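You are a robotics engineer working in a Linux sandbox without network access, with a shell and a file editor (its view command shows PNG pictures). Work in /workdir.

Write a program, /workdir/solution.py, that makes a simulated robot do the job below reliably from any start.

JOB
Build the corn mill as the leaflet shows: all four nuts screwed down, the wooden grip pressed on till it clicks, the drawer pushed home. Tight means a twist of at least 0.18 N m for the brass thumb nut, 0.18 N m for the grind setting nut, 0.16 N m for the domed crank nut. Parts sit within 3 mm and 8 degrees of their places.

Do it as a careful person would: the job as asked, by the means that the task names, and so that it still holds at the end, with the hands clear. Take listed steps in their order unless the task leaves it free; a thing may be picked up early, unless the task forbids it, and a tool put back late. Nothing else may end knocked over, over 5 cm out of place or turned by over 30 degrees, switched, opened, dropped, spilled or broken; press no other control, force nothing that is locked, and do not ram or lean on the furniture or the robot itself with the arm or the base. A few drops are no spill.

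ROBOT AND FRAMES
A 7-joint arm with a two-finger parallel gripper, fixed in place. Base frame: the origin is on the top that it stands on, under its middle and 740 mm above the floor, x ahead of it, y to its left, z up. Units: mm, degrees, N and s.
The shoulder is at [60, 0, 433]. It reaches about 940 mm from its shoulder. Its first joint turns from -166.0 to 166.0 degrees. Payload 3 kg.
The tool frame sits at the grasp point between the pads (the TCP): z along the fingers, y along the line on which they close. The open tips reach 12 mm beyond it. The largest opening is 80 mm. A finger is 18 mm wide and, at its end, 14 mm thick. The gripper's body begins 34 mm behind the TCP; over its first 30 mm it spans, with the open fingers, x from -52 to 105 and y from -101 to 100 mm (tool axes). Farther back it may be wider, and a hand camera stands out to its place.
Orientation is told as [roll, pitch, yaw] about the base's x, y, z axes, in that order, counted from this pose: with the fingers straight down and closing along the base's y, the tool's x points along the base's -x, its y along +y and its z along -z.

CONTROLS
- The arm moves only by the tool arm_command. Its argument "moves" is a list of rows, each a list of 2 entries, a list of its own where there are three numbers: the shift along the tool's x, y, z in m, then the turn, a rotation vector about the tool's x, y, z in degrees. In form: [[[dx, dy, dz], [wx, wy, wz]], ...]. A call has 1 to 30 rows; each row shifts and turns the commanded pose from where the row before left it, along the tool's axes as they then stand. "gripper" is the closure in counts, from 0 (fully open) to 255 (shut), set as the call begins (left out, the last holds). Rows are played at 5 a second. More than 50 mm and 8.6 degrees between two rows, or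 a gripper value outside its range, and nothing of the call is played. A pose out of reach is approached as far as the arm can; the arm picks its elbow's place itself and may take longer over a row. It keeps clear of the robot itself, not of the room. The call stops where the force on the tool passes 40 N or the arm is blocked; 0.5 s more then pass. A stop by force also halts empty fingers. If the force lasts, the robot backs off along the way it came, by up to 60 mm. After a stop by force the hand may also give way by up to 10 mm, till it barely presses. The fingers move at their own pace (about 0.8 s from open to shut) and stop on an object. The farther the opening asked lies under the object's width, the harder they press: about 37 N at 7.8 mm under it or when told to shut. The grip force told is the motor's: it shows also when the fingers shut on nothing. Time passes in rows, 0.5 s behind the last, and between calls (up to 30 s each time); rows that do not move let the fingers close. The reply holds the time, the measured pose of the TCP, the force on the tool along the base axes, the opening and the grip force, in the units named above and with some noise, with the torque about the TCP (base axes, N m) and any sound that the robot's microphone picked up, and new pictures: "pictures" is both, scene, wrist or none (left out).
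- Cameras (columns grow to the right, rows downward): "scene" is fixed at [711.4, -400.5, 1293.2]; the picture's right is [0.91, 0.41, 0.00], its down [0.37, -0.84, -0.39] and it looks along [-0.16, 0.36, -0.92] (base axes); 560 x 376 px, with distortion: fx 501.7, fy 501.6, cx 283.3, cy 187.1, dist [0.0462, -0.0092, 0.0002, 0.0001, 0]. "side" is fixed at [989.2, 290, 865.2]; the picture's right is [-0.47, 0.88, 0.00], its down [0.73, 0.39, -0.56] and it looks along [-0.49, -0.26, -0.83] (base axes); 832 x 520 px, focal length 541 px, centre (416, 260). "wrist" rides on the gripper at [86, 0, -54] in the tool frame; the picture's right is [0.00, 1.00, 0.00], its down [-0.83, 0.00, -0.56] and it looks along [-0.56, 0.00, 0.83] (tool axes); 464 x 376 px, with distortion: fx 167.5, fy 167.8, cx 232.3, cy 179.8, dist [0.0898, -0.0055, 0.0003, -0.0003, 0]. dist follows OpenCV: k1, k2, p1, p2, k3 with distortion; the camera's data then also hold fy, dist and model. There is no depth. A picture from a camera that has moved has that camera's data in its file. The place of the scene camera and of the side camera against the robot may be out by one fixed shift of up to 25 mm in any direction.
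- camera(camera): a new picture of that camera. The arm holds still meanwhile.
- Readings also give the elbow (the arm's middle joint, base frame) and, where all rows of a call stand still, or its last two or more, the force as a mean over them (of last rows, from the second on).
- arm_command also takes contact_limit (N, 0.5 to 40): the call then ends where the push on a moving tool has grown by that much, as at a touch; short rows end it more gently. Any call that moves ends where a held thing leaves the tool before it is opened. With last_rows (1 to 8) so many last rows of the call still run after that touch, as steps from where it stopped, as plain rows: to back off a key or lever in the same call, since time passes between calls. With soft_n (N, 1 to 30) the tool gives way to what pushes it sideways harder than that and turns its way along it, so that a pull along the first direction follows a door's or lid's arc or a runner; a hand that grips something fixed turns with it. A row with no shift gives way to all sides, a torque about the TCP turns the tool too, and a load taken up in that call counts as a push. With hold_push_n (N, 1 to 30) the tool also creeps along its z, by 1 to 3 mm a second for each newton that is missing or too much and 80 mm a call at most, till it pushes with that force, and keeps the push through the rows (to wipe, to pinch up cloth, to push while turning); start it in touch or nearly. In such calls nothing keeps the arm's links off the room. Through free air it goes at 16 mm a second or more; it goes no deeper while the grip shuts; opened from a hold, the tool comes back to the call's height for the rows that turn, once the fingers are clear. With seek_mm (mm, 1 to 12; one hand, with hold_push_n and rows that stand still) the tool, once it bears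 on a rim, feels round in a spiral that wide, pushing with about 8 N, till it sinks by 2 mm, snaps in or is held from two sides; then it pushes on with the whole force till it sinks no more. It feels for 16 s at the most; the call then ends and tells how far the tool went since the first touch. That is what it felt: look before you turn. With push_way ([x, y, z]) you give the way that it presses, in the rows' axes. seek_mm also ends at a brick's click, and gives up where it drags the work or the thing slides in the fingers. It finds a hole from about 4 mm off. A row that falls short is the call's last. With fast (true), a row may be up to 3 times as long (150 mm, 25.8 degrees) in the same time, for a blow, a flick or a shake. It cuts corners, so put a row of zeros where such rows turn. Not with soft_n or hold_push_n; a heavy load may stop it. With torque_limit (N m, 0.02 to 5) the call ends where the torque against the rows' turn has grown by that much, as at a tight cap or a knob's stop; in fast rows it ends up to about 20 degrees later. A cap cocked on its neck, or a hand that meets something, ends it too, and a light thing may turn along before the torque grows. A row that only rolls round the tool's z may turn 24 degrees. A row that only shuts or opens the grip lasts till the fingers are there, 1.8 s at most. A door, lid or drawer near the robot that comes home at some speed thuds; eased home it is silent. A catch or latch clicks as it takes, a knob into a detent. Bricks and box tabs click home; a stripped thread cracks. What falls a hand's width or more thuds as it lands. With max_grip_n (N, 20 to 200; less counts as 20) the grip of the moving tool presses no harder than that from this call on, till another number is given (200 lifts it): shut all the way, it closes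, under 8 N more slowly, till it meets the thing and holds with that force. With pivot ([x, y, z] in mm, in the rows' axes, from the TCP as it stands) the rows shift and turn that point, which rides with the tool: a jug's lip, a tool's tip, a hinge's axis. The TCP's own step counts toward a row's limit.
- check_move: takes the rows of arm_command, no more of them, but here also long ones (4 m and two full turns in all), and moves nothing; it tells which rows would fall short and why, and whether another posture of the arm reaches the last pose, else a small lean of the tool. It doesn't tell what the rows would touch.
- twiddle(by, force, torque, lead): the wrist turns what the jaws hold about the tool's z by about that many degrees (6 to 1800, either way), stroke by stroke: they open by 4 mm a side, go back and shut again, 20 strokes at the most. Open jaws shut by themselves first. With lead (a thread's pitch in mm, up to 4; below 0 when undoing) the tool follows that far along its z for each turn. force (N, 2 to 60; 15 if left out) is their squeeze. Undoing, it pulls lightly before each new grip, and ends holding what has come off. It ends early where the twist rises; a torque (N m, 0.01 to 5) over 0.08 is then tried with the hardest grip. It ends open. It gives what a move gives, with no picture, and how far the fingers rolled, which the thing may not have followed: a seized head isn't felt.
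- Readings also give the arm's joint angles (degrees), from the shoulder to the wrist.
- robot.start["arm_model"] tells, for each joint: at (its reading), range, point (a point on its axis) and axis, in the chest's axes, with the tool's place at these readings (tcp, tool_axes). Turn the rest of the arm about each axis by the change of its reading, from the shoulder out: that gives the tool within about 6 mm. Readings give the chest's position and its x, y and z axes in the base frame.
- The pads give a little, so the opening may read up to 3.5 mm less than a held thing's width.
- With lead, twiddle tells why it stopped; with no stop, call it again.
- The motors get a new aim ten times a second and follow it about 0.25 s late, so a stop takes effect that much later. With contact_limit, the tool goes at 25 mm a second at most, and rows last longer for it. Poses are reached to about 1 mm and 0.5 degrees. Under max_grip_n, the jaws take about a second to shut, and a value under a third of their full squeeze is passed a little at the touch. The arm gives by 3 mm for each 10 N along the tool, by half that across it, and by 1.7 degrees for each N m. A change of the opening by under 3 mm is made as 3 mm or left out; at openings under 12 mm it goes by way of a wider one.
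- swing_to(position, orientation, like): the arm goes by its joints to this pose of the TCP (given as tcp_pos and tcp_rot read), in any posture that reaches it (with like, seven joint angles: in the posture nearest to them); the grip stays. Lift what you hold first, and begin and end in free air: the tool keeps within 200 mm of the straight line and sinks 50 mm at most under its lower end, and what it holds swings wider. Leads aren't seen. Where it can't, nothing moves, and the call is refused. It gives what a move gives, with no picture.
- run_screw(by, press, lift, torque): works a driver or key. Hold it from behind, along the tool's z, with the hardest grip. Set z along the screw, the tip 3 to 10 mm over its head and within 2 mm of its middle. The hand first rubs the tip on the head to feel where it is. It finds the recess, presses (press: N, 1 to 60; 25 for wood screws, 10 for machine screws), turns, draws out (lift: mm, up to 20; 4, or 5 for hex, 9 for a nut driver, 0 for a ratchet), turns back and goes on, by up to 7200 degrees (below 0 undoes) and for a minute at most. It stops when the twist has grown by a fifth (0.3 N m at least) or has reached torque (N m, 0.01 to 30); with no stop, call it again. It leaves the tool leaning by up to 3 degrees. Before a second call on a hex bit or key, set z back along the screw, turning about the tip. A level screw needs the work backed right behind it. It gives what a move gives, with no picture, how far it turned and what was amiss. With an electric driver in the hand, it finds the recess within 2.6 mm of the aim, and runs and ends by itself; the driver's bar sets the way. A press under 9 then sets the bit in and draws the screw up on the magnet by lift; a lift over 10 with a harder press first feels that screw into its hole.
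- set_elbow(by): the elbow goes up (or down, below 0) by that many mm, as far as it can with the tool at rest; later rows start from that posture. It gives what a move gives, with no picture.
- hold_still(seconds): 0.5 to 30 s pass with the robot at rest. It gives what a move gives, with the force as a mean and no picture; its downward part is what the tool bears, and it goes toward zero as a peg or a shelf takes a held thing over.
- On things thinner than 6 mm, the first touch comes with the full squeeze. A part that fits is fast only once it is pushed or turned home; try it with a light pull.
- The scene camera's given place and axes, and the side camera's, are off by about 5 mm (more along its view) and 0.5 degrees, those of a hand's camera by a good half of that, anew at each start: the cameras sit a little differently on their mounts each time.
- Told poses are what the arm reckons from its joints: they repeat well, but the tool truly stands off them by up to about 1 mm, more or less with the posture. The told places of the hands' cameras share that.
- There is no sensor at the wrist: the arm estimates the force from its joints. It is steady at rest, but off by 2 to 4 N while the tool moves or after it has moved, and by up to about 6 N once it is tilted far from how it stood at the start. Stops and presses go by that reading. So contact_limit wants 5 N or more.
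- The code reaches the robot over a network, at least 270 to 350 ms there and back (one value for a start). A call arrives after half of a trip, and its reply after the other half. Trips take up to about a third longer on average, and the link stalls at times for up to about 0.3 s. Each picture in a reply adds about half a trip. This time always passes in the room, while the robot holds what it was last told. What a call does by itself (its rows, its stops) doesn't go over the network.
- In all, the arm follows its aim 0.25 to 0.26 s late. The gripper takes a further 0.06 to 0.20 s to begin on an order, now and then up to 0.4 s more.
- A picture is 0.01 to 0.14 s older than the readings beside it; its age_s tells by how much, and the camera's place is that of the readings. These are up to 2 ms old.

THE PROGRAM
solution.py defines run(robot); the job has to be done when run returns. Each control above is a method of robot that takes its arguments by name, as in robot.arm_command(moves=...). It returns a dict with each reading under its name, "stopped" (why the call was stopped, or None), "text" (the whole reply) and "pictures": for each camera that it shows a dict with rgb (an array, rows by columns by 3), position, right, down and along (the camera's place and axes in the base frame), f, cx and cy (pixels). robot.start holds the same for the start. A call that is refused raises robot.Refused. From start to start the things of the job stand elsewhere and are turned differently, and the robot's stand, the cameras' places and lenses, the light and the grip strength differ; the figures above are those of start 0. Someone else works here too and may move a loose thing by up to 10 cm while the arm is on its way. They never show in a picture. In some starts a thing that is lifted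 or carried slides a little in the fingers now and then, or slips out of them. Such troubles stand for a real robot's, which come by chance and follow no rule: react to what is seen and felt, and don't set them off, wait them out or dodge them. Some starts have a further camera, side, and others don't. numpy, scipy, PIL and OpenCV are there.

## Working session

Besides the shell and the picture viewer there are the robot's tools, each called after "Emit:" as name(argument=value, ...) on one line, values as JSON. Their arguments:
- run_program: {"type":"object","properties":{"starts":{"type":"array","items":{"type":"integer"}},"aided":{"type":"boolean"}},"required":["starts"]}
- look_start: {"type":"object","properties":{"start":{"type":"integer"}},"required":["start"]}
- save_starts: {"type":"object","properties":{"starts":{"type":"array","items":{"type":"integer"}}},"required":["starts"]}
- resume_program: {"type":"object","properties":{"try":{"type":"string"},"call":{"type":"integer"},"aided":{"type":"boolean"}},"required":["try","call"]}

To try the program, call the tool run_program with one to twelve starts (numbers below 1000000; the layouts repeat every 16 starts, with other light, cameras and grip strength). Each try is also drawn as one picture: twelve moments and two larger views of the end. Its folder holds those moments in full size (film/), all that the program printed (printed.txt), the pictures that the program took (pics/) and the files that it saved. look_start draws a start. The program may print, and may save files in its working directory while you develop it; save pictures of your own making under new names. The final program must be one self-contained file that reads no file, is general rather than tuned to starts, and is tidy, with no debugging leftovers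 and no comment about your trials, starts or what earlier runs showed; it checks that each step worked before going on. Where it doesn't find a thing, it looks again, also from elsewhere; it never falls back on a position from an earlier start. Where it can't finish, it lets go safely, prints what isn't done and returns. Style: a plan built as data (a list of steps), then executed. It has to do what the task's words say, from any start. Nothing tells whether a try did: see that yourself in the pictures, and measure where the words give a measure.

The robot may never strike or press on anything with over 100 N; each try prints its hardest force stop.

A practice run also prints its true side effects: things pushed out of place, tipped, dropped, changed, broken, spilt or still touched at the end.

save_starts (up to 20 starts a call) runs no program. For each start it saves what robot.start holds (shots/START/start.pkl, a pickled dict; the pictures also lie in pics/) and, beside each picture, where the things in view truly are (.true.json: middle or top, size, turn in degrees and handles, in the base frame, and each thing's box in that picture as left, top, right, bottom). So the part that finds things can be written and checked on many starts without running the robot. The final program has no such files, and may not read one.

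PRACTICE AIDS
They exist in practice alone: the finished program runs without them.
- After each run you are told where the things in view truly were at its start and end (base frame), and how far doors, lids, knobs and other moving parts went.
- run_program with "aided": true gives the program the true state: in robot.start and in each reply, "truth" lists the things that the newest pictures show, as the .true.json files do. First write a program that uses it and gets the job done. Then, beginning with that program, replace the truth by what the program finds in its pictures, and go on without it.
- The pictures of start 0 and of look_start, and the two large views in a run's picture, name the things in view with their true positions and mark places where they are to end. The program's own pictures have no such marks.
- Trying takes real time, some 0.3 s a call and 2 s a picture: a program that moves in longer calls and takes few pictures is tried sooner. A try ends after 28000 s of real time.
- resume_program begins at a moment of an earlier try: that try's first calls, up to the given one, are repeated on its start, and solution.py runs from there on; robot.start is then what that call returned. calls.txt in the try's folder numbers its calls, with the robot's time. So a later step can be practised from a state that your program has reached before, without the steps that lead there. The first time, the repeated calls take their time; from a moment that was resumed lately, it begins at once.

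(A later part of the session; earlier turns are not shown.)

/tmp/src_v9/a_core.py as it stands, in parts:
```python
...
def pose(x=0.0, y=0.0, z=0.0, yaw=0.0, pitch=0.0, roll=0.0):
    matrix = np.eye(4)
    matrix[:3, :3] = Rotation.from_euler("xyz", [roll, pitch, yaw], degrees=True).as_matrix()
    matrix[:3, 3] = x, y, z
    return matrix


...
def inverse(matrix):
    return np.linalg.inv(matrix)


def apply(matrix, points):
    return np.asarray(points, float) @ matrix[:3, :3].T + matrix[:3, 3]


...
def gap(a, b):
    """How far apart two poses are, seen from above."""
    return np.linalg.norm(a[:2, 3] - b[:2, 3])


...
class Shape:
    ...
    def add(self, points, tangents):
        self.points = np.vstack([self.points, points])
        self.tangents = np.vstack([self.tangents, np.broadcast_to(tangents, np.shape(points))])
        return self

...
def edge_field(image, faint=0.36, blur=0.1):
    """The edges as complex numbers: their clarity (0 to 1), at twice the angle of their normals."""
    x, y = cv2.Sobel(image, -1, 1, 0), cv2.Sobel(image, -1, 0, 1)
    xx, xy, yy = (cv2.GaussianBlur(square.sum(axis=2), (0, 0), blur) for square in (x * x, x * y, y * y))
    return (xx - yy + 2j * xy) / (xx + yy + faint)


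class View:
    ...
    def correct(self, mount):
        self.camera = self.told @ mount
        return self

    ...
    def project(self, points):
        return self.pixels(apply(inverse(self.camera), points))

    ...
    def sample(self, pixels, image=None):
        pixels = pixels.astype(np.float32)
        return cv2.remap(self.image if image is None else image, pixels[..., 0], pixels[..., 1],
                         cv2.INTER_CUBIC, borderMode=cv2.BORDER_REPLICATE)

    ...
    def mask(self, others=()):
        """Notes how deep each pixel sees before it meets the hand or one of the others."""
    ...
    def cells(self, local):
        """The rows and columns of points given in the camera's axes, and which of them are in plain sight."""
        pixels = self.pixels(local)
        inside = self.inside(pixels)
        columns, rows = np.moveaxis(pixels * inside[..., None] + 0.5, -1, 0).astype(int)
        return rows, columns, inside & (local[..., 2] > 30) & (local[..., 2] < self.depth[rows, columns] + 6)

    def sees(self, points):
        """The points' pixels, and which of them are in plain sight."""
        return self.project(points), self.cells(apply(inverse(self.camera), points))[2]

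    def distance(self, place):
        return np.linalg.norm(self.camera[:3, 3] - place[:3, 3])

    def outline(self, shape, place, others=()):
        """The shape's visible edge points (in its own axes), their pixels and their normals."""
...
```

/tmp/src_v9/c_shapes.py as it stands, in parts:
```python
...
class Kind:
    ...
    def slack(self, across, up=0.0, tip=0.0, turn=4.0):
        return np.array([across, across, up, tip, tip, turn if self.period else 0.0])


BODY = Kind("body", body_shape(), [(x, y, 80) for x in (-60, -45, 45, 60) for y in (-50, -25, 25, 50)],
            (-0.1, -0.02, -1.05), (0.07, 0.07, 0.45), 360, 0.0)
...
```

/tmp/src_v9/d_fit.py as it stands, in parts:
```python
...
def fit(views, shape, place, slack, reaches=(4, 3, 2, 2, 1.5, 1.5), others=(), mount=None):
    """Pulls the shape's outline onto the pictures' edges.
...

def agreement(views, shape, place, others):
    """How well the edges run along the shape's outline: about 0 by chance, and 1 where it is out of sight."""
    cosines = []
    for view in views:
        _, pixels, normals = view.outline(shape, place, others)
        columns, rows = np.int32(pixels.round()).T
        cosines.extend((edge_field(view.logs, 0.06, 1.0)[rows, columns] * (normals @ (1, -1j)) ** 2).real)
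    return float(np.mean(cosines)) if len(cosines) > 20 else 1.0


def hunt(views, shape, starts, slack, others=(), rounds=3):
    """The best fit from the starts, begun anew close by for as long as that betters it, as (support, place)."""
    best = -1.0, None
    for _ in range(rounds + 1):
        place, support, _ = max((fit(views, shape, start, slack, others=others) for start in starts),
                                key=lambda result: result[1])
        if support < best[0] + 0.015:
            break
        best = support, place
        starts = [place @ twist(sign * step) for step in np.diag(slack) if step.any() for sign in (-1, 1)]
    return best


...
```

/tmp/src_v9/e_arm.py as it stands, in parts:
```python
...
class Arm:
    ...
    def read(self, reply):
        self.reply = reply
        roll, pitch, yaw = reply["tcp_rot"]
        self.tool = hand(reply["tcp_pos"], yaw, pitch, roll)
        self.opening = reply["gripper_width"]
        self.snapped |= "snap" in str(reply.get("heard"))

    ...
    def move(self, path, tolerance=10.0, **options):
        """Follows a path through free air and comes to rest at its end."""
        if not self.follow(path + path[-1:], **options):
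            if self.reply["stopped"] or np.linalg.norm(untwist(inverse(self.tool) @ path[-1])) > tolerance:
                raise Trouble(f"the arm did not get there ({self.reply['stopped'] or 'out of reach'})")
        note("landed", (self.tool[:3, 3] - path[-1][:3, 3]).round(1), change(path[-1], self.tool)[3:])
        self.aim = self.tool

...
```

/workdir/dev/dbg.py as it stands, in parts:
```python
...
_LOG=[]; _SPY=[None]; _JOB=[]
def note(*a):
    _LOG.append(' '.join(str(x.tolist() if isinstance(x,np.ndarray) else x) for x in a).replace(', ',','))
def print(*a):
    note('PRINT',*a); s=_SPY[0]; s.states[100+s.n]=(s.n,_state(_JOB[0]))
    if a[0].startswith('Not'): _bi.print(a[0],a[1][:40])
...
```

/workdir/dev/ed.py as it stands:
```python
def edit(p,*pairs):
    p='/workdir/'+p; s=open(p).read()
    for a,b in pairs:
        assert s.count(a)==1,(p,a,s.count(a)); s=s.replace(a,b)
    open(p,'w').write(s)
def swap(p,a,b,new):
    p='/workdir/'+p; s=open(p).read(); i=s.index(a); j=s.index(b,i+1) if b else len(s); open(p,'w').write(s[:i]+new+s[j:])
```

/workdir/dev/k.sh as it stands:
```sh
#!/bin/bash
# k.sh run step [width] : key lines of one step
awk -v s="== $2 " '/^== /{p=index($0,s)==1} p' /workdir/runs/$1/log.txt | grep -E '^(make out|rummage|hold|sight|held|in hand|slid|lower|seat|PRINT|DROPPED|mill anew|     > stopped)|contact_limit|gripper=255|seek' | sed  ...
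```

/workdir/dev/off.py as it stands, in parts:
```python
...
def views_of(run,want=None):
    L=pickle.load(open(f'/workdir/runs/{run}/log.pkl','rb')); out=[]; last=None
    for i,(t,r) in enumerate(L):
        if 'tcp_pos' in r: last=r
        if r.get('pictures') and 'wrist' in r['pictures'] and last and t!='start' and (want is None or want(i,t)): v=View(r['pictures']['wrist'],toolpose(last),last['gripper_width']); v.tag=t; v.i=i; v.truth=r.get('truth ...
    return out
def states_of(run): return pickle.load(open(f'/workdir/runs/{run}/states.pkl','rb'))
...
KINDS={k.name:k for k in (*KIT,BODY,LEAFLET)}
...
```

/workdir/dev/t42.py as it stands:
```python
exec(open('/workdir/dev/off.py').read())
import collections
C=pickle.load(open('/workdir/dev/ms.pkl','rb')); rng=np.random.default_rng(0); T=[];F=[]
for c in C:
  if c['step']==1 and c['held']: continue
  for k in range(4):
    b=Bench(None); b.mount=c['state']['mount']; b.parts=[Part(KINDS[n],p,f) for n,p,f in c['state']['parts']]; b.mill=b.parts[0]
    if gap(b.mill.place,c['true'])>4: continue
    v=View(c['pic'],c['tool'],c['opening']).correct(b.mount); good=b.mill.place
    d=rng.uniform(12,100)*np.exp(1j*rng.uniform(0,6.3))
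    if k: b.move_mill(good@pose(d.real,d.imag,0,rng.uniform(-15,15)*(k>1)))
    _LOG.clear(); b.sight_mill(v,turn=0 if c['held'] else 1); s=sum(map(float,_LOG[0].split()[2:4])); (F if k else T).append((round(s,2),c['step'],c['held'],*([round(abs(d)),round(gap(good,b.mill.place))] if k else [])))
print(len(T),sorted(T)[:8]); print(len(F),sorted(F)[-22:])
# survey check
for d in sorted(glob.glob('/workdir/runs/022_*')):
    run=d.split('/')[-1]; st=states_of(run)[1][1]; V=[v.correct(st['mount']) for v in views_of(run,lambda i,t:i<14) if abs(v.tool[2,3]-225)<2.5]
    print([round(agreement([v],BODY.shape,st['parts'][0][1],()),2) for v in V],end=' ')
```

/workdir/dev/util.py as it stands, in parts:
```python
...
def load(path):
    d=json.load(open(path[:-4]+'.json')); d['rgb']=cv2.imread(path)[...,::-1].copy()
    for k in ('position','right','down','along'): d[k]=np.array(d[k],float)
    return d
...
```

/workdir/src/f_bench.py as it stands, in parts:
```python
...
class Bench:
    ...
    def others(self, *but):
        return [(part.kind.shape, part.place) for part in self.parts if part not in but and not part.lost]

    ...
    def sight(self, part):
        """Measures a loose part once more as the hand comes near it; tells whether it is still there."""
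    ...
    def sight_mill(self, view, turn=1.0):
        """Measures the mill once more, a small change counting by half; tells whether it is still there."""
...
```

```bash
cd /workdir; bash dev/k.sh 027_start420 3 118 | grep -v "^sight mill\|contact_limit=15\|^rummage" | grep -v "make out spring 0\.\|make out spring 1.0" | sed -n 7,62p
```

```text
#88 arm1 gripper=255 p[552.2,-113.7,220.9] r[0.3,-0.2,34.3] F[-0.6,1.7,0.8] w0 g17.1
DROPPED spring 3 8 [505,-86,159]
PRINT the spring slipped out
make out spring 1.1 col 0.97 [433.1,18.8,5.8] yaw 18.4 lean 88 TRUE[7.9,3.2,-8.8] tilt90
hold 36 0 216 [384,3,22,7,-21,37] 0 to [306,-16,25,106,29,8] [220.3,-71.9,9.5] yaw -79.2 lean 18.0
sight spring 0.54 [0.5,0.2,-0,1.2,-1,-0] TRUE[8,3,-8.4] tilt90 0.22
sight spring 0.64 [0.1,0.2,-0.5,0.9,2.5,0] TRUE[8.5,2.9,-8.3] tilt90 0.31
#132 arm10 contact_limit=8 p[445.8,24.9,24] r[-19.3,39.6,1.8] F[-0.6,1.8,0.2] w29.9 g0
     > stopped in row 10: contact
#133 arm1 gripper=255 p[445.9,25,25.2] r[-19.5,39.6,1.7] F[-1.3,1.1,4.4] w13.8 g25.6
PRINT the spring did not come between the jaws
hold 36 0 316 [383,3,22,189,-20,23] 0 to [238,-20,24,20,-17,45] [301.1,-67.1,10.5] yaw 10.6 lean 16.0
sight spring 0.57 [-1,0.2,0.7,5.6,2,0.1] TRUE[7.8,2,-10.1] tilt90 0.34
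sight spring 0.56 [-0.3,0.2,-0,1.1,0.6,-0] TRUE[7.9,1.8,-10.3] tilt90 0.38
#241 arm9 contact_limit=8 p[444.7,22.1,25.6] r[17.2,-28.3,-178.4] F[0.3,0.6,2.4] w30.1 g0
     > stopped in row 9: contact
#242 arm1 gripper=255 p[445.2,22.4,26.8] r[17.4,-28.2,-178.5] F[-0.2,0.8,5.2] w13.1 g25.6
PRINT the spring did not come between the jaws
hold 48 0 86 [343,3,51,147,-1,43] 0 to [341,-16,30,61,-3,1] [186.5,-42,7.5] yaw 59.1 lean 5.0
sight spring 0.33 [2.4,1.6,0,0.1,0.3,0] TRUE[45.9,0.6,-29.7] tilt90 0.29
sight spring 0.32 [3.7,0.7,0,0.1,-0.2,-0] TRUE[43.5,0.6,-26.8] tilt90 0.2
PRINT the spring is no longer where it was
make out spring 1.14 col 0.99 [430.4,17.6,3.9] yaw -129.8 lean 70.9 TRUE[10.6,0.4,-6.9] tilt90
hold 48 0 315 [380,3,20,168,-9,24] 0 to [238,-20,25,20,-15,39] [298.4,-67.4,9.1] yaw -147.1 lean 6.0
sight spring 0.6 [0.3,0.1,0,0.3,-0,-0] TRUE[10.7,0.6,-7.2] tilt90 0.27
sight spring 0.7 [1.1,-0.1,-0,0.3,0.4,-0] TRUE[11,0.9,-8.2] tilt90 0.53
#408 arm9 contact_limit=8 p[441.3,17.5,24.1] r[15.3,-21.1,167.7] F[0.2,0.4,2.3] w29.8 g0
     > stopped in row 9: contact
#409 arm1 gripper=255 p[441.2,17.6,25.6] r[15.4,-21.1,167.7] F[-1.8,0.1,6] w14.2 g24.5
held 14.2 [-2.5,1.9,-3.1,0.1,0.2,0.1]
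     > stopped in row 3: the held thing left the tool
PRINT the spring slipped out
make out spring 1 col 0.97 [392.5,18,28.5] yaw -122.1 lean 49.9 TRUE[47.5,-2,-31.5] tilt90
hold 48 0 402 [378,3,22,174,-13,19] 0 to [204,-24,26,24,-21,47] [339.5,-71.8,27.4] yaw 10.8 lean 163.0
sight spring 0.48 [1.6,1.1,-0.2,3,3.7,0] TRUE[-4.7,0.7,-9.4] tilt90 0.15
sight spring 0.54 [-0.1,-0.2,0,0.8,-0.2,0] TRUE[-4.7,0.4,-9.5] tilt90 0.28
#517 arm9 contact_limit=8 p[439.2,19.4,25.5] r[14.9,-13.5,170.9] F[0.7,2.4,0.7] w29.8 g0.7
     > stopped in row 8: contact
#518 arm1 gripper=255 p[438.8,18.2,27.3] r[15,-13.4,170.8] F[0.2,0.7,4.7] w12.2 g25.4
PRINT the spring did not come between the jaws
make out spring 1.1 col 0.87 [447.2,12.1,6.4] yaw -13.5 lean 91 TRUE[-8.2,1.9,-9.4] tilt90
hold 48 0 159 [793,-24,120,97,-51,-24] 0 to [306,-17,24,107,26,8] [221.1,-68.7,10.3] yaw 179.5 lean 5.0
sight spring 0.29 [0,0.6,0,-0.1,-0.1,0] TRUE[-345.2,347.9,-107.1] tilt90 0.02
PRINT the spring is no longer where it was
PRINT put the spring on the spindle; put the ring burr in its socket; put the cone burr on the spindle; put the hopper
```

```bash
cd /workdir
sed -n '/def find_stray/,$p' src/d_gfind.py; cat src/d_hswarm.py; sed -n '/^class Kind/,$p' src/c_shapes.py; sed -n '/def cloud/,/^    def [a-z]/p;/def way_out/,/^$/p' src/a_core.py; grep -n "^def " src/a_core.py
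```

```text
    def find_stray(self, kind, count):
        """(merit, place) pairs for a part that may lie in any way, on the table or on the mill."""
        floors = [floor for floor in STOREYS if floor < self.relief.max() + 19]
        rests = [kind.rest(floor, *angles) for floor in floors for angles in ((0, 0), *kind.tumbles)]
        guesses = best_first(guess for rest in rests for guess in self.guesses(kind, rest, count))
        return best_first(self.weigh(kind, place, kind.slack(5, 5, 10)) for _, place in guesses[:30])


class Swarm:
    """Improves many guesses at a part's pose at once, by trying random changes that grow ever smaller."""

    def __init__(self, views, kind, others):
        self.views, self.kind, self.others, self.chance = views, kind, others, np.random.default_rng(0)
        self.colours = [cv2.GaussianBlur(likeness(kind, view.tint), (0, 0), 2) for view in views]
        self.edges = {blur: [edge_field(view.logs, 0.06 / blur, blur) for view in views] for blur in (3, 1.4, 0.6)}

    def rate(self, places, blur=0.6):
        """How well each of the poses agrees with the pictures' edges and colours."""
        directions, points, tangents, _ = self.kind.shape.aspects
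        total = 0.0
        for view, edges, colours in zip(self.views, self.edges[blur], self.colours):
            seen = np.float32(inverse(view.camera) @ places)
            turns, shifts = seen[:, :3, :3].transpose(0, 2, 1), seen[:, None, :3, 3]
            aspect = ((-(turns * shifts).sum(axis=2) - self.kind.middle) @ directions.T).argmax(axis=1)
            local, along = points[aspect] @ turns + shifts, tangents[aspect] @ turns
            ways = (along[..., :2] * local[..., 2:] - local[..., :2] * along[..., 2:]) @ np.complex64([1j, 1])
            rows, columns, shown = view.cells(local)
            total += ((edges[rows, columns] * ways ** 2).real / (np.abs(ways) ** 2 + 1) * shown).mean(axis=1)
            rows, columns, shown = view.cells(np.float32(self.kind.probes) @ turns + shifts)
            total += 0.2 * ((colours[rows, columns] - 0.2) * shown).mean(axis=1)
        return total / len(self.views)

    def vary(self, places, count, step, freedom):
        """Each pose followed by others that are shifted, and turned about its middle, by about that many mm."""
        extent, middle = np.ptp(self.kind.shape.corners, axis=0), self.kind.middle
        places = np.repeat(places @ pose(*middle), count, axis=0)
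        steps = step * self.chance.normal(size=(len(places), 2, 3)) * self.chance.random((len(places), 2, 3))
        steps[::count] = 0
        steps[:, 1] *= 3 / np.sqrt(extent @ extent - extent ** 2)
        steps = steps @ places[:, :3, :3].transpose(0, 2, 1) * freedom
        places[:, :3, 3] += steps[:, 0]
        places[:, :3, :3] = Rotation.from_rotvec(steps[:, 1]).as_matrix() @ places[:, :3, :3]
        return places @ pose(*-middle)

    def settle(self, places, freedom=1):
        """The best poses that the guesses lead to."""
        places, stride = np.array(places), 10 + self.kind.size / 6
        for kept, blur, steps in ((300, 3, (stride, stride, 9)), (100, 3, (stride, stride / 2, 7, 5)),
                                    (40, 1.4, (stride / 2, 7, 4, 3, 2)), (10, 0.6, (2, 1, 0.6))):
            places, count = places[np.resize(np.argsort(-self.rate(places, blur)), kept)], 3600 // kept
            for step in steps:
                trials = self.vary(places, count, step, freedom)
                best = self.rate(trials, blur).reshape(-1, count).argmax(axis=1)
                places = trials[best + count * np.arange(kept)]
        return places[np.argsort(-self.rate(places))]

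    def lying_anyhow(self, guesses):
        """The best poses that the guesses lead to when each is taken in all its quarter turns."""
        middle, turns = self.kind.middle, Rotation.create_group("O").as_rotvec(degrees=True)
        places = [place @ twist(np.r_[middle, turn]) @ pose(*-middle) for place in guesses for turn in turns]
        return self.settle([place for place in places if lean(place) < self.kind.steepest + 15])

    def lying_flat(self, guesses, angles):
        """The best pose near the guesses in which the part lies on a level floor at that pitch and roll."""
        middles = [apply(place, self.kind.middle) for place in guesses]
        starts = product(middles, range(0, 360, 20), [self.kind.rest(floor, *angles) for floor in self.kind.floors])
        return self.settle([pose(x, y, 0, yaw) @ rest for (x, y, _), yaw, rest in starts], [(1, 1, 0), (0, 0, 1)])[0]

    def merit(self, support, place):
        """How convincing a fitted pose is; a part that really lies there comes to 1 or more."""
        shown = np.mean([len(view.outline(self.kind.shape, place, self.others)[0]) for view in self.views])
        shown /= self.kind.shape.aspects[-1].mean()
        unlikely = (lean(place) > self.kind.steepest or self.kind.foot(place) < -4
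                    or colour_match(self.views, self.kind, place) < 0.1)
        return (support * shown ** 0.25 + 0.5 * self.rate(place[None])[0] + 0.1 * min(shown, 1) - 0.2 * unlikely
                + 0.3 * standing_out(self.views, self.kind, place))

    def best_fit(self, guesses):
        """The likeliest pose near the guesses, as (merit, place); those that lie flat are preferred."""
        kind, fits = self.kind, []
        loose = [*self.lying_anyhow(guesses)[:3], *guesses[:3]]
        flat = [self.lying_flat(loose + guesses[3:6], angles) for angles in ((0, 0), *kind.tumbles)]
        upright = [kind.upright(loose[0], floor) for floor in kind.floors if abs(floor - kind.foot(loose[0])) < 12]
        for starts, slack, rounds, bonus in ((loose + flat, kind.slack(3, 3, 8), 0, 0.0),
                                             (flat[1:], kind.slack(1, 1, 2), 1, 0.07),
                                             (flat[:1] + upright, kind.slack(2, 0.3), 2, 0.06)):
            for start in starts:
                support, place = hunt(self.views, kind.shape, [kind.face_up(start)], slack, self.others, rounds)
                fits.append((self.merit(support, place) + bonus, place))
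        note("E", [(round(100 * merit), round(lean(place))) for merit, place in best_first(fits)[:6]])
        return best_first(fits)[0]
class Kind:
    """What a part looks like. The tint is log red/green, log blue/green and log green/white, at the probes."""
    name: str
    shape: Shape
    probes: list
    tint: tuple
    tint_spread: tuple = (0.06, 0.07, 0.3)
    period: float = 0.0  # the turn after which it looks the same; 0 for a round part
    laid_out: float = BOARD  # the height at which it stands in the kit
    tumbles: tuple = ()  # the ways other than upright in which it can lie, as (pitch, roll)
    two_faced: bool = False  # whether it is the same upside down

    @property
    def middle(self):
        return self.shape.middle

    @cached_property
    def size(self):
        return np.ptp(self.shape.corners, axis=0).max()

    @property
    def floors(self):
        return sorted({*FLOORS, self.laid_out})

    @property
    def steepest(self):
        """The most that it is likely to lean by."""
        return 45 + np.abs(self.tumbles).max(initial=0)

    def foot(self, place):
        return apply(place, self.shape.corners)[:, 2].min()

    def rest(self, floor, pitch, roll):
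        """Its pose at those angles on a level floor, with its middle over the origin."""
        turned = pose(pitch=pitch, roll=roll) @ pose(*-self.middle)
        return pose(z=floor - self.foot(turned)) @ turned

    def upright(self, place, floor):
        """The pose in which it would stand on that floor, with its middle over the same spot."""
        return pose(*apply(place, self.middle)[:2], floor, heading(place)) @ pose(*-self.middle[:2])

    def face_up(self, place):
        flipped = place @ pose(*self.middle, pitch=180) @ pose(*-self.middle)
        return flipped if self.two_faced and lean(place) > 90 else place

    def slack(self, across, up=0.0, tip=0.0, turn=4.0):
        return np.array([across, across, up, tip, tip, turn if self.period else 0.0])


BODY = Kind("body", body_shape(), [(x, y, 80) for x in (-60, -45, 45, 60) for y in (-50, -25, 25, 50)],
            (-0.1, -0.02, -1.05), (0.07, 0.07, 0.45), 360, 0.0)
LEAFLET = Kind("leaflet", leaflet_shape(), [(x, y, 4 + 1.73 * y) for x in range(-200, 201, 25) for y in (5, 12)],
               (0, 0, -0.15), (0.07, 0.07, 0.35), 360, 0.0)
DRAWER = Kind("drawer", drawer_shape(), [(x, y, 30) for x in (-30, 0, 30) for y in (15, 45, 75, 100)],
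              (0.26, -0.37, -0.9), (0.08, 0.12, 0.35), 360)
SPRING = Kind("spring", spring_shape(), spots(5, 8),
              (0.01, 0, -0.65), (0.06, 0.07, 0.4), tumbles=((90, 0),), two_faced=True)
RING = Kind("ring burr", ring_shape(), spots(23, 20),
            (0, 0.01, -0.7), (0.06, 0.07, 0.5), 60, tumbles=((90, 0),), two_faced=True)
CONE = Kind("cone burr", Shape(1.5).lathe([(16.6, 0), (9.1, 23), (9.1, 54)]).circle(5.3, 54),
            spots(7, 12) + spots(6, 35), (0.03, -0.01, -0.8), tumbles=((98, 0),))
HOPPER = Kind("hopper", hopper_shape(), spots(36, 28) + [(x, 0, 4) for x in (-70, -60, 60, 70)],
              (1.05, -0.09, -1.45), (0.3, 0.15, 0.5), 180, 14.0)
THUMB_NUT = Kind("thumb nut", nut_shape(3.1, 6, 5.5, 12.3, 16.2), spots(8, 12),
                 (0.21, -0.8, -0.8), (0.12, 0.25, 0.9), tumbles=((41, 0), (90, 0), (180, 0)))
GRIND_NUT = Kind("grind nut", nut_shape(5, 9.8, 4, 20.3, 15.2), spots(13, 12),
                 (0.02, 0.04, -1.4), (0.07, 0.08, 0.4), tumbles=((90, 0), (180, 0)))
CRANK = Kind("crank", crank_shape(), [(x, 0, 7) for x in range(15, 100, 10)],
             (-0.05, 0, -0.9), (0.07, 0.07, 0.4), 360, 18.0, tumbles=((0, 92), (0, -92)))
DOMED_NUT = Kind("domed nut", domed_nut_shape(), spots(4, 15),
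                 (0.02, -0.02, -0.45), tumbles=((42, 0), (90, 0), (150, 0)))
GRIP = Kind("wooden grip", grip_shape(), spots(7, 24),
            (0.24, -0.37, -0.5), (0.06, 0.11, 0.35), tumbles=((77, 0),))
    def cloud(self):
        """Points spread over the solids' faces: closely on small solids, loosely on large ones."""
        clouds = []
        for hull in self.hulls:
            spacing, points = np.clip(np.sqrt(hull.area) / 45, 2.5, 9), []
            for a, b, c in hull.points[hull.simplices]:
                count = int(np.linalg.norm([a - b, b - c, c - a], axis=1).max() / spacing) + 1
                u, v = np.array(np.triu_indices(count + 1))[..., None] / count
                points.extend(a + u * (b - a) + (1 - v) * (c - a))
            points = np.array(points)
            points = points[np.argsort(-np.abs((points - points.mean(axis=0)) / np.ptp(points, axis=0)).sum(axis=1))]
            clouds.append(points[np.unique(np.round(points / spacing), axis=0, return_index=True)[1]])
        return np.vstack(clouds)

    def way_out(self, place, points, direction, margin):
    def way_out(self, place, points, direction, margin):
        """How far the solids at that place, grown by the margin, must go in a direction to leave the points behind."""
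        across = unit(np.cross(direction, (1.0, 0.1, 0.0)))
        axes = np.array([across, np.cross(direction, across), direction])
        own, theirs = axes @ apply(place, self.corners).T, axes @ points.T
        near = (theirs > own.min(axis=1)[:, None] - 1.5 * margin).all(axis=0)
        near &= (theirs < own.max(axis=1)[:, None] + 1.5 * margin)[:2].all(axis=0)
        points, way = apply(inverse(place), points[near]), 0.0
        for planes in self.solids if near.any() else ():
            rate = 1e-9 - planes[:, :3] @ (direction @ place[:3, :3])
            bounds = (margin - planes[:, 3:] - planes[:, :3] @ points.T) / rate[:, None]
            enter, leave = bounds[rate < 0].max(axis=0), bounds[rate > 0].min(axis=0)
            way = leave[leave > enter].max(initial=way)
        return way

20:def pose(x=0.0, y=0.0, z=0.0, yaw=0.0, pitch=0.0, roll=0.0):
27:def twist(vector):
35:def untwist(matrix):
39:def inverse(matrix):
43:def apply(matrix, points):
47:def heading(matrix):
51:def lean(matrix):
55:def gap(a, b):
60:def wrap(angle, period=360.0):
64:def unit(vector):
70:def rectangle(x0, x1, y0, y1):
74:def regular(sides, radius, phase=0.0, at=(0.0, 0.0)):
246:def edge_field(image, faint=0.36, blur=0.1):
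```

```bash
cd /workdir && python3 - <<'E'
import json,glob
seen=set()
for f in glob.glob('shots/*/pics/*.true.json'):
    for t in json.load(open(f))['things']:
        if 'board' in t['name']: seen.add((t['name'],str(t.get('size')),str(t.get('foot_top_z'))))
for s in sorted(seen): print(s)
E
cat > dev/t43.py <<'E'
exec(open('/workdir/dev/off.py').read())
run='027_start418'; st=states_of(run)[1][1]
V=[v.correct(st['mount']) for v in views_of(run,lambda i,t:'grip on the' in t or i<20)]
out=[]
for name in ('mill crank board','mill hopper board'):
    t=[t for v in V for t in v.truth if t['name']==name][0]; B=pose(*t['centre'][:2],0,t['yaw'])
    W=sorted([v for v in V if v.i>20 and v.tool[2,3]>200],key=lambda v:-v.mask().sees(apply(B,[(x,y,8) for x in (-100,0,100) for y in (-130,0,130)]))[1].sum()+v.distance(B)/100)
    x,y=np.meshgrid(np.arange(-130,130,.5),np.arange(160,-160,-.5))
    v=W[0]; im=v.sample(v.project(apply(B,np.dstack([x,y,0*x+8]))))[...,::-1].clip(0,255).astype(np.uint8).copy()
    for g in range(-150,151,50):
        for h in range(-150,151,50): cv2.drawMarker(im,(2*(g+130),2*(160-h)),(0,0,255),0,6)
    print(name,apply(inverse(B),v.camera[:3,3]).round(),[(p[0],apply(inverse(B),p[1][:3,3]).round().tolist()) for p in st['parts'] if gap(p[1],B)<150])
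    out.append(im)
cv2.imwrite('/workdir/dev/t.png',np.hstack(out))
E
cd dev; python3 t43.py
```

```text
('mill crank board', '[220.0, 270.0, 18.0]', '[0.0, 18.0]')
('mill hopper board', '[250.0, 270.0, 14.0]', '[0.0, 14.0]')
mill crank board [-94. 127. 298.] [('cone burr', [-70.0, 81.0, 8.0]), ('grind nut', [-1.0, 72.0, 8.0]), ('wooden grip', [73.0, 72.0, 8.0]), ('thumb nut', [1.0, -34.0, 8.0]), ('spring', [-69.0, -34.0, 8.0])]
mill hopper board [433.  50. 298.] [('hopper', [-1.0, 69.0, 14.0]), ('drawer', [-56.0, -107.0, 8.0]), ('ring burr', [70.0, -86.0, 8.0]), ('domed nut', [71.0, -15.0, 8.0])]
```

View /workdir/dev/t.png

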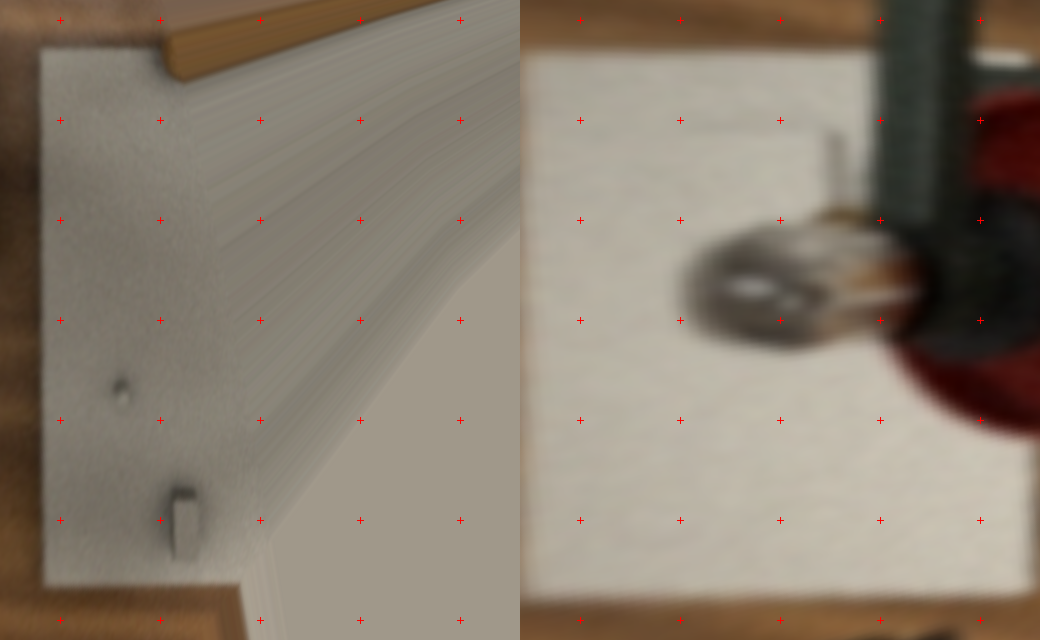

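```bash
cd /workdir && cat > dev/t43.py <<'E'
exec(open('/workdir/dev/off.py').read())
run='027_start418'; st=states_of(run)[17][1]; O=[(KINDS[n].shape,p) for n,p,f in st['parts'] if f]
V=[v.correct(st['mount']).mask(O) for v in views_of(run,lambda i,t:'grip on the' in t)]
out=[]
for name,z in (('mill crank board',8),('mill crank board',18),('mill hopper board',14)):
    t=[t for v in V for t in v.truth if t['name']==name][0]; B=pose(*t['centre'][:2],0,t['yaw'])
    x,y=np.meshgrid(np.arange(-130,130,.625),np.arange(150,-150,-.625)); G=apply(B,np.dstack([x,y,0*x+z])); im=0; W=1e-12
    for v in V:
        px,seen=v.sees(G); w=(seen/np.linalg.norm(G-v.camera[:3,3],axis=2)**4)[...,None]; im=im+w*v.sample(px); W=W+w
    im=((im/W)[...,::-1]*2.2-150).clip(0,255).astype(np.uint8).copy()
    for g in range(-150,151,50):
        for h in range(-150,151,50): cv2.drawMarker(im,(int(1.6*(g+130)),int(1.6*(150-h))),(0,0,255),0,6)
    out.append(im)
cv2.imwrite('/workdir/dev/t.png',np.hstack(out))
E
cd dev; python3 t43.py; sed -n '/^class Shape/,/def edges/p' ../src/a_core.py | grep -n "def \|\"\"\"" ; grep -n "FLOORS\|STOREYS\|^BOARD" ../src/c_shapes.py; sed -n '/^def leaflet_shape/,/^$/p' ../src/c_shapes.py
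```

```text
2:    """A thing's creases and round flanks, with the convex solids that can hide them."""
4:    def __init__(self, spacing=2.0):
9:    def add(self, points, tangents):
14:    def shares(self, length):
18:    def line(self, a, b):
22:    def loop(self, corners, z):
27:    def circle(self, radius, z, at=(0.0, 0.0)):
32:    def solid(self, corners):
39:    def corners(self):
43:    def middle(self):
47:    def cloud(self):
48:        """Points spread over the solids' faces: closely on small solids, loosely on large ones."""
61:    def way_out(self, place, points, direction, margin):
62:        """How far the solids at that place, grown by the margin, must go in a direction to leave the points behind."""
76:    def block(self, corners, z0, z1):
79:    def prism(self, corners, z0, z1):
84:    def lathe(self, profile, at=(0.0, 0.0), rims=(0, -1)):
85:        """A turned form, from (radius, z) pairs going up; rims lists the pairs that show as creases."""
93:    def shell(self, profile, wall):
94:        """A hollow turned form, with a crease at the top of each piece."""
102:    def ball(self, radius, z):
107:    def edges(self, eye):
5:BOARD, STUD_X, STUD_TOP, CRANK_LENGTH = 8.0, 83.1, 125.0, 104.5
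6:FLOORS = (0.0, BOARD, 80.0, 91.5, 108.5)  # the table, the kit's boards, the mill's plate and socket, the hopper's wings
7:STOREYS = (4.0, 84.0, 109.0)  # the floors, as far as a picture from afar tells them apart
110:        return sorted({*FLOORS, self.laid_out})
def leaflet_shape():
    """Origin under the middle of the lower edge; the sheet leans back towards +y."""
    shape = Shape(6.0).solid([(x, y, z) for x in (-210, 210) for y, z in ((0, 0), (0, 4), (150, 264), (195, 0))])
    for side in (-210, 210):
        shape.line((side, 0, 4), (side, 150, 264))
    return shape.line((-210, 0, 4), (210, 0, 4)).line((-200, 50, 90.7), (200, 50, 90.7))
```

View /workdir/dev/t.png

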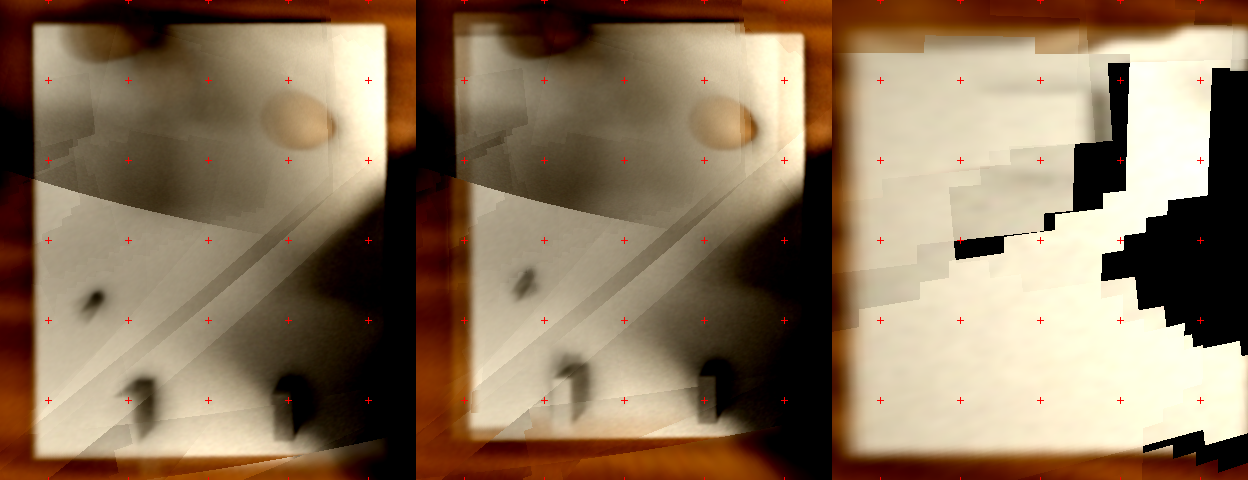

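```bash
cd /workdir
for a in "412 4" "415 4" "423 5" "419 13"; do set -- $a; echo "== $1"; bash dev/k.sh 027_start$1 $2 125 | grep -v "^sight mill\|contact_limit=15\|^rummage" | grep -B13 -A2 "does not sit" | grep -v "^hold\|gripper=255\|contact_limit=8" | tail -14; done
```

```text
== 412
make out ring burr 1.22 col 0.72 [93.5,-280.6,8] yaw 70.6 lean 0 TRUE[0.5,-0.4,0] y0
sight ring burr 0.43 [0,0,0,0,0,-0] TRUE[0.6,-0.4,0] y0 0.5
sight ring burr 0.5 [-0,0.1,0,0,0,0] TRUE[0.6,-0.4,0] y0 0.57
held 51.6 [-0.2,0.1,-0.9,0.2,0.2,0.1]
in hand 0.73 [0.1,0,0.6,-0,0,-0] TRUE[0.4,0.1,0.4] y-0 TRUE[0.3,0.1,-0.2] y-0
#183 arm30 contact_limit=6 p[259.5,-524.3,173.4] r[-0.1,-15.3,-63.3] F[1.2,0.6,-2.3] w51.6 g44.7
#184 arm6 contact_limit=6 p[258.8,-524.8,161.1] r[-0.1,-15.3,-63.3] F[1.3,-0.5,-2.7] w51.6 g45.2
lower [0.2,0.3,136.8] yaw 179.9 lean 0 TRUE[0.2,-0.2,0.2] y0
seat ring burr 0.67 [0.6,0.5,5.5,-0.8,4.3,0.4] TRUE[0.9,2.7,-1] y-1 tilt13 0.64
seat ring burr 0.55 [-0.7,1,7.3,-6.4,-4.6,0.9] TRUE[0.9,2.7,-1] y-1 tilt13 0.72
PRINT the ring burr does not sit on its seat
make out ring burr 1.16 col 0.8 [259.4,-525.4,87.9] yaw 148.4 lean 14.1 TRUE[0.6,3.4,-8.9] y-2 tilt13
PRINT the ring burr lies where the hand cannot get at it
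== 415
mill anew [0.25,0.74,0.74,0.32,0.42,0.43,0.43] [-1.9,-25.6,0,0,0,7.4] TRUE(old)[-0.8,0.2,0] y0
make out ring burr 1.5 col 0.67 [686.2,-42.7,-0.3] yaw 143.7 lean 0 TRUE(old)[-2.2,2.7,0.3] y5 tilt159
sight ring burr 0.67 [-0,-0,0,0,0,-0] TRUE(old)[-2.2,2.7,0.3] y5 tilt159 0.77
sight ring burr 0.64 [0,0,0,0,0,0.1] TRUE(old)[-2.2,2.7,0.3] y5 tilt159 0.78
held 51.9 [0.8,-0.4,-0.6,0,-0.2,0.2]
     > stopped in row 5: the held thing left the tool
in hand 0.38 [-0.4,0.2,-0.2,-0,-0,-0] TRUE[88.8,208.5,-206.7] y21 tilt180 TRUE[88.8,209,-206.6] y21 tilt180
lower [0.5,-0.4,206.8] yaw -60 lean 0.3 TRUE[89.3,207.5,-206.8] y21 tilt180
seat ring burr 0.37 [-0.1,0.1,-3.9,-0.1,-1.2,0.5] TRUE[88.8,207.7,-80] y21 tilt180 0.29
seat ring burr 0.3 [0.5,0.4,-0.5,-0.8,0.5,0.1] TRUE[88.8,207.7,-80] y21 tilt180 0.21
PRINT the ring burr does not sit on its seat
make out ring burr 0.94 col 0.23 [587.6,-313.2,53.8] yaw -116.4 lean 75.3 TRUE[76.4,308.2,-53.8] y22 tilt180
make out ring burr 1.53 col 0.75 [665.2,-4.9,-0.4] yaw -153.9 lean 0 TRUE[-1.2,-0.1,0.4] y-0 tilt180
== 423
sight cone burr 0.76 [-1,-0.1,0,0,0,0] TRUE[1.4,1.2,0] 0.78
sight cone burr 0.76 [-0.2,-0.2,0,0,0,0] TRUE[1.6,1.4,0] 0.79
held 17.2 [-0.6,-0.3,0.2,-0.4,-0,0.3]
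     > stopped in row 8: the held thing left the tool
in hand 0.33 [0.2,-0.2,-1,-0,-0,-0] TRUE[-65,-44.4,-134.6] tilt99 TRUE[-65.3,-44.2,-133.6] tilt99
lower [-0.1,0.1,206.6] yaw -179.7 lean 0.1 TRUE[-70.6,-45.1,-134.6] tilt99
seat cone burr 0.3 [0.2,0.5,2.3,-0,-0.4,0] TRUE[-70.5,-45.3,-24] tilt99 0.07
seat cone burr 0.32 [-0.6,0.3,14.5,-0.8,-1.8,-0] TRUE[-70.5,-45.3,-24] tilt99 0.12
PRINT the cone burr does not sit on its seat
make out cone burr 1.44 col 0.94 [532.2,-174.5,96.3] yaw 56 lean 99.4 TRUE[-14.2,-21.5,-24.3] tilt99
make out cone burr 1.43 col 0.85 [532.3,-174.1,96.3] yaw 58.6 lean 98.7 TRUE[-14.3,-21.9,-24.3] tilt99
== 419
held 13.4 [0.2,-0,-0.5,-0.5,0,-0.1]
in hand 0.59 [-0.1,-0.7,0.2,-0.1,-0.1,0.4] TRUE[0.6,1.2,1.7] y0 TRUE[1,0.6,1.5] y0
#704 arm21 contact_limit=6 p[190.5,-494.6,206.8] r[-0.4,-14.9,42.3] F[-1.3,0.9,1.4] w13.4 g42.8
     > stopped in row 12: contact
lower [-0.2,-0.4,190.5] yaw 90.4 lean 0.3 TRUE[1.3,-0.6,1.5] y-0
#705 arm3 hold_push_n=7 seek_mm=3 push_way=[0.26,0.01,0.97] p[196.3,-494.1,184.7] r[-0.9,-15.4,41] F[0.8,1.7,-1.6] w13.4 g42.
     > stopped in row 3: it sank and bears again,or is held from two sides
#706 arm1 contact_limit=6 p[196.3,-494.1,184.7] r[-0.9,-15.4,41] F[0.7,1.5,-1.6] w13.4 g43.1
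lower [-4.5,-5.2,168.6] yaw 89 lean 0.4 TRUE[-0.5,-0.3,-12.6] y-0 tilt9
seat crank 0.32 [-4,-0,9.1,0.5,-1.8,1.8] TRUE[7,-0.8,-12] y-2 tilt10 0.33
seat crank 0.62 [-6.5,5,4.7,0.6,1.5,-1.9] TRUE[7,-0.8,-12] y-2 tilt10 0.62
PRINT the crank does not sit on its seat
mill anew [0.6,0.66,0.65,0.47,0.41,0.24,0.19] [-5.9,-6.1,0,0,0,-3.1] TRUE[-0.7,0.4,0] y0
make out crank 1.26 col 0.65 [216,-477.8,172.7] yaw -140.1 lean 9.1 TRUE[-1.7,-1.3,-16.7] y0 tilt10
```

```bash
cd /workdir && for r in runs/022_* runs/027_*; do awk '/^== /{p=index($0,"== 4 ")==1} p' $r/log.txt | grep -m1 "^hold" | sed -E 's/.*\[[-0-9.]+,[-0-9.]+,([0-9]+)[.0-9]*\] yaw.*/\1/'; done | tr '\n' ' '; python3 - <<'E'
exec(open('/workdir/dev/ed.py').read())
swap('src/d_fit.py','def agreement(','def hunt(','''def agreement(views, shape, place, others, across=None):
    """How well the edges run along the shape's outline: about 0 by chance, and 1 where it is out of sight.

    With across, a shift of the shape, only that part of the outline counts which the shift would move."""
    cosines = []
    for view in views:
        points, pixels, normals = view.outline(shape, place, others)
        if across is not None:
            moves = np.abs(((view.project(apply(place, points + across)) - pixels) * normals).sum(axis=1)) > 2
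            pixels, normals = pixels[moves], normals[moves]
        columns, rows = np.int32(pixels.round()).T
        cosines.extend((edge_field(view.logs, 0.06, 1.0)[rows, columns] * (normals @ (1, -1j)) ** 2).real)
    return float(np.mean(cosines)) if len(cosines) > 20 else 1.0


''')
edit('dev/t42.py',("_LOG.clear(); b.sight_mill(v,turn=0 if c['held'] else 1); s=sum(map(float,_LOG[0].split()[2:4]));","O=b.others(b.mill); p,S,_=fit([v],BODY.shape,b.mill.place,BODY.slack(2,turn=0 if c['held'] else 1),others=O); s=min(agreement([v],BODY.shape,p,O,a) for a in ((10,0,0),(0,10,0)));"),("# survey check","sys.exit()"),('[-22:]','[-14:]'))
E
cd dev; python3 t42.py
```

```text
84 84 84 84 84 84 84 84 84 84 84 84 84 84 84 84 84 84 84 84 84 84 84 127 [(0.17, 6, True), (0.2, 6, True), (0.21, 6, True), (0.23, 6, True), (0.24, 6, True), (0.24, 6, True), (0.24, 13, True), (0.25, 6, False)]
381 [(0.16, 10, False, 43, 43), (0.16, 11, True, 71, 71), (0.17, 7, True, 88, 88), (0.17, 14, True, 35, 35), (0.18, 4, True, 14, 14), (0.19, 11, False, 23, 23), (0.19, 16, False, 41, 41), (0.2, 17, True, 50, 50), (0.21, 5, False, 17, 17), (0.25, 4, True, 15, 15), (0.25, 7, True, 14, 14), (0.25, 7, True, 26, 26), (0.35, 17, False, 14, 14), (0.39, 17, True, 25, 25)]
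```

```bash
cd /workdir && python3 - <<'E'
exec(open('/workdir/dev/ed.py').read())
old=open('/tmp/src_v9/d_fit.py').read(); open('src/d_fit.py','w').write(old)
edit('src/d_fit.py',('def hunt(','''def shows_better_aside(view, shape, place, others):
    """Whether the outline agrees better with the edges when it is slid along its x or its y axis."""
    points, _, normals = view.outline(shape, place, others)
    shifts = np.array([way * axis for way in np.arange(-105, 106, 1.5) for axis in np.eye(3)[:2]])
    rows, columns, shown = view.cells(apply(inverse(view.camera) @ place, points + shifts[:, None]))
    cosines = (edge_field(view.logs, 0.06, 1.0)[rows, columns] * (normals @ (1, -1j)) ** 2).real * shown
    scores, is_aside = cosines.sum(axis=1) / (len(points) + 50), np.abs(shifts).max(axis=1) > 7
    note("aside", round(scores[is_aside].max() - scores[~is_aside].max(), 2))
    return scores[is_aside].max() > scores[~is_aside].max() + 0.03


def hunt('''))
edit('dev/t42.py',("s=min(agreement([v],BODY.shape,p,O,a) for a in ((10,0,0),(0,10,0)));","_LOG.clear(); shows_better_aside(v,BODY.shape,p,O); s=-float(_LOG[0].split()[1])-9*(S+agreement([v],BODY.shape,p,O)<.5);"),("d=rng.uniform(12,100)*np.exp(1j*rng.uniform(0,6.3))","d=rng.uniform(12,100)*np.exp(1j*(rng.uniform(0,6.3) if k>1 else rng.integers(4)*np.pi/2+rng.normal()*.05))"),("print(len(F),","print(len(F),sum(f[0]>-5 for f in F),"))
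E
cd dev; python3 t42.py
```

```text
127 [(-0.01, 13, True), (0.05, 7, False), (0.05, 10, False), (0.05, 18, False), (0.05, 18, False), (0.06, 7, True), (0.06, 8, False), (0.07, 6, True)]
381 27 [(-0.18, 13, True, 41, 41), (-0.17, 17, True, 23, 23), (-0.15, 17, True, 64, 64), (-0.11, 14, False, 13, 13), (-0.1, 7, True, 20, 20), (-0.09, 7, True, 16, 16), (-0.09, 8, False, 38, 38), (-0.09, 13, False, 89, 89), (-0.05, 14, True, 65, 65), (-0.04, 14, False, 14, 14), (-0.04, 14, True, 99, 99), (-0.02, 5, False, 12, 12), (-0.02, 7, False, 13, 13), (-0.01, 14, True, 62, 62)]
```

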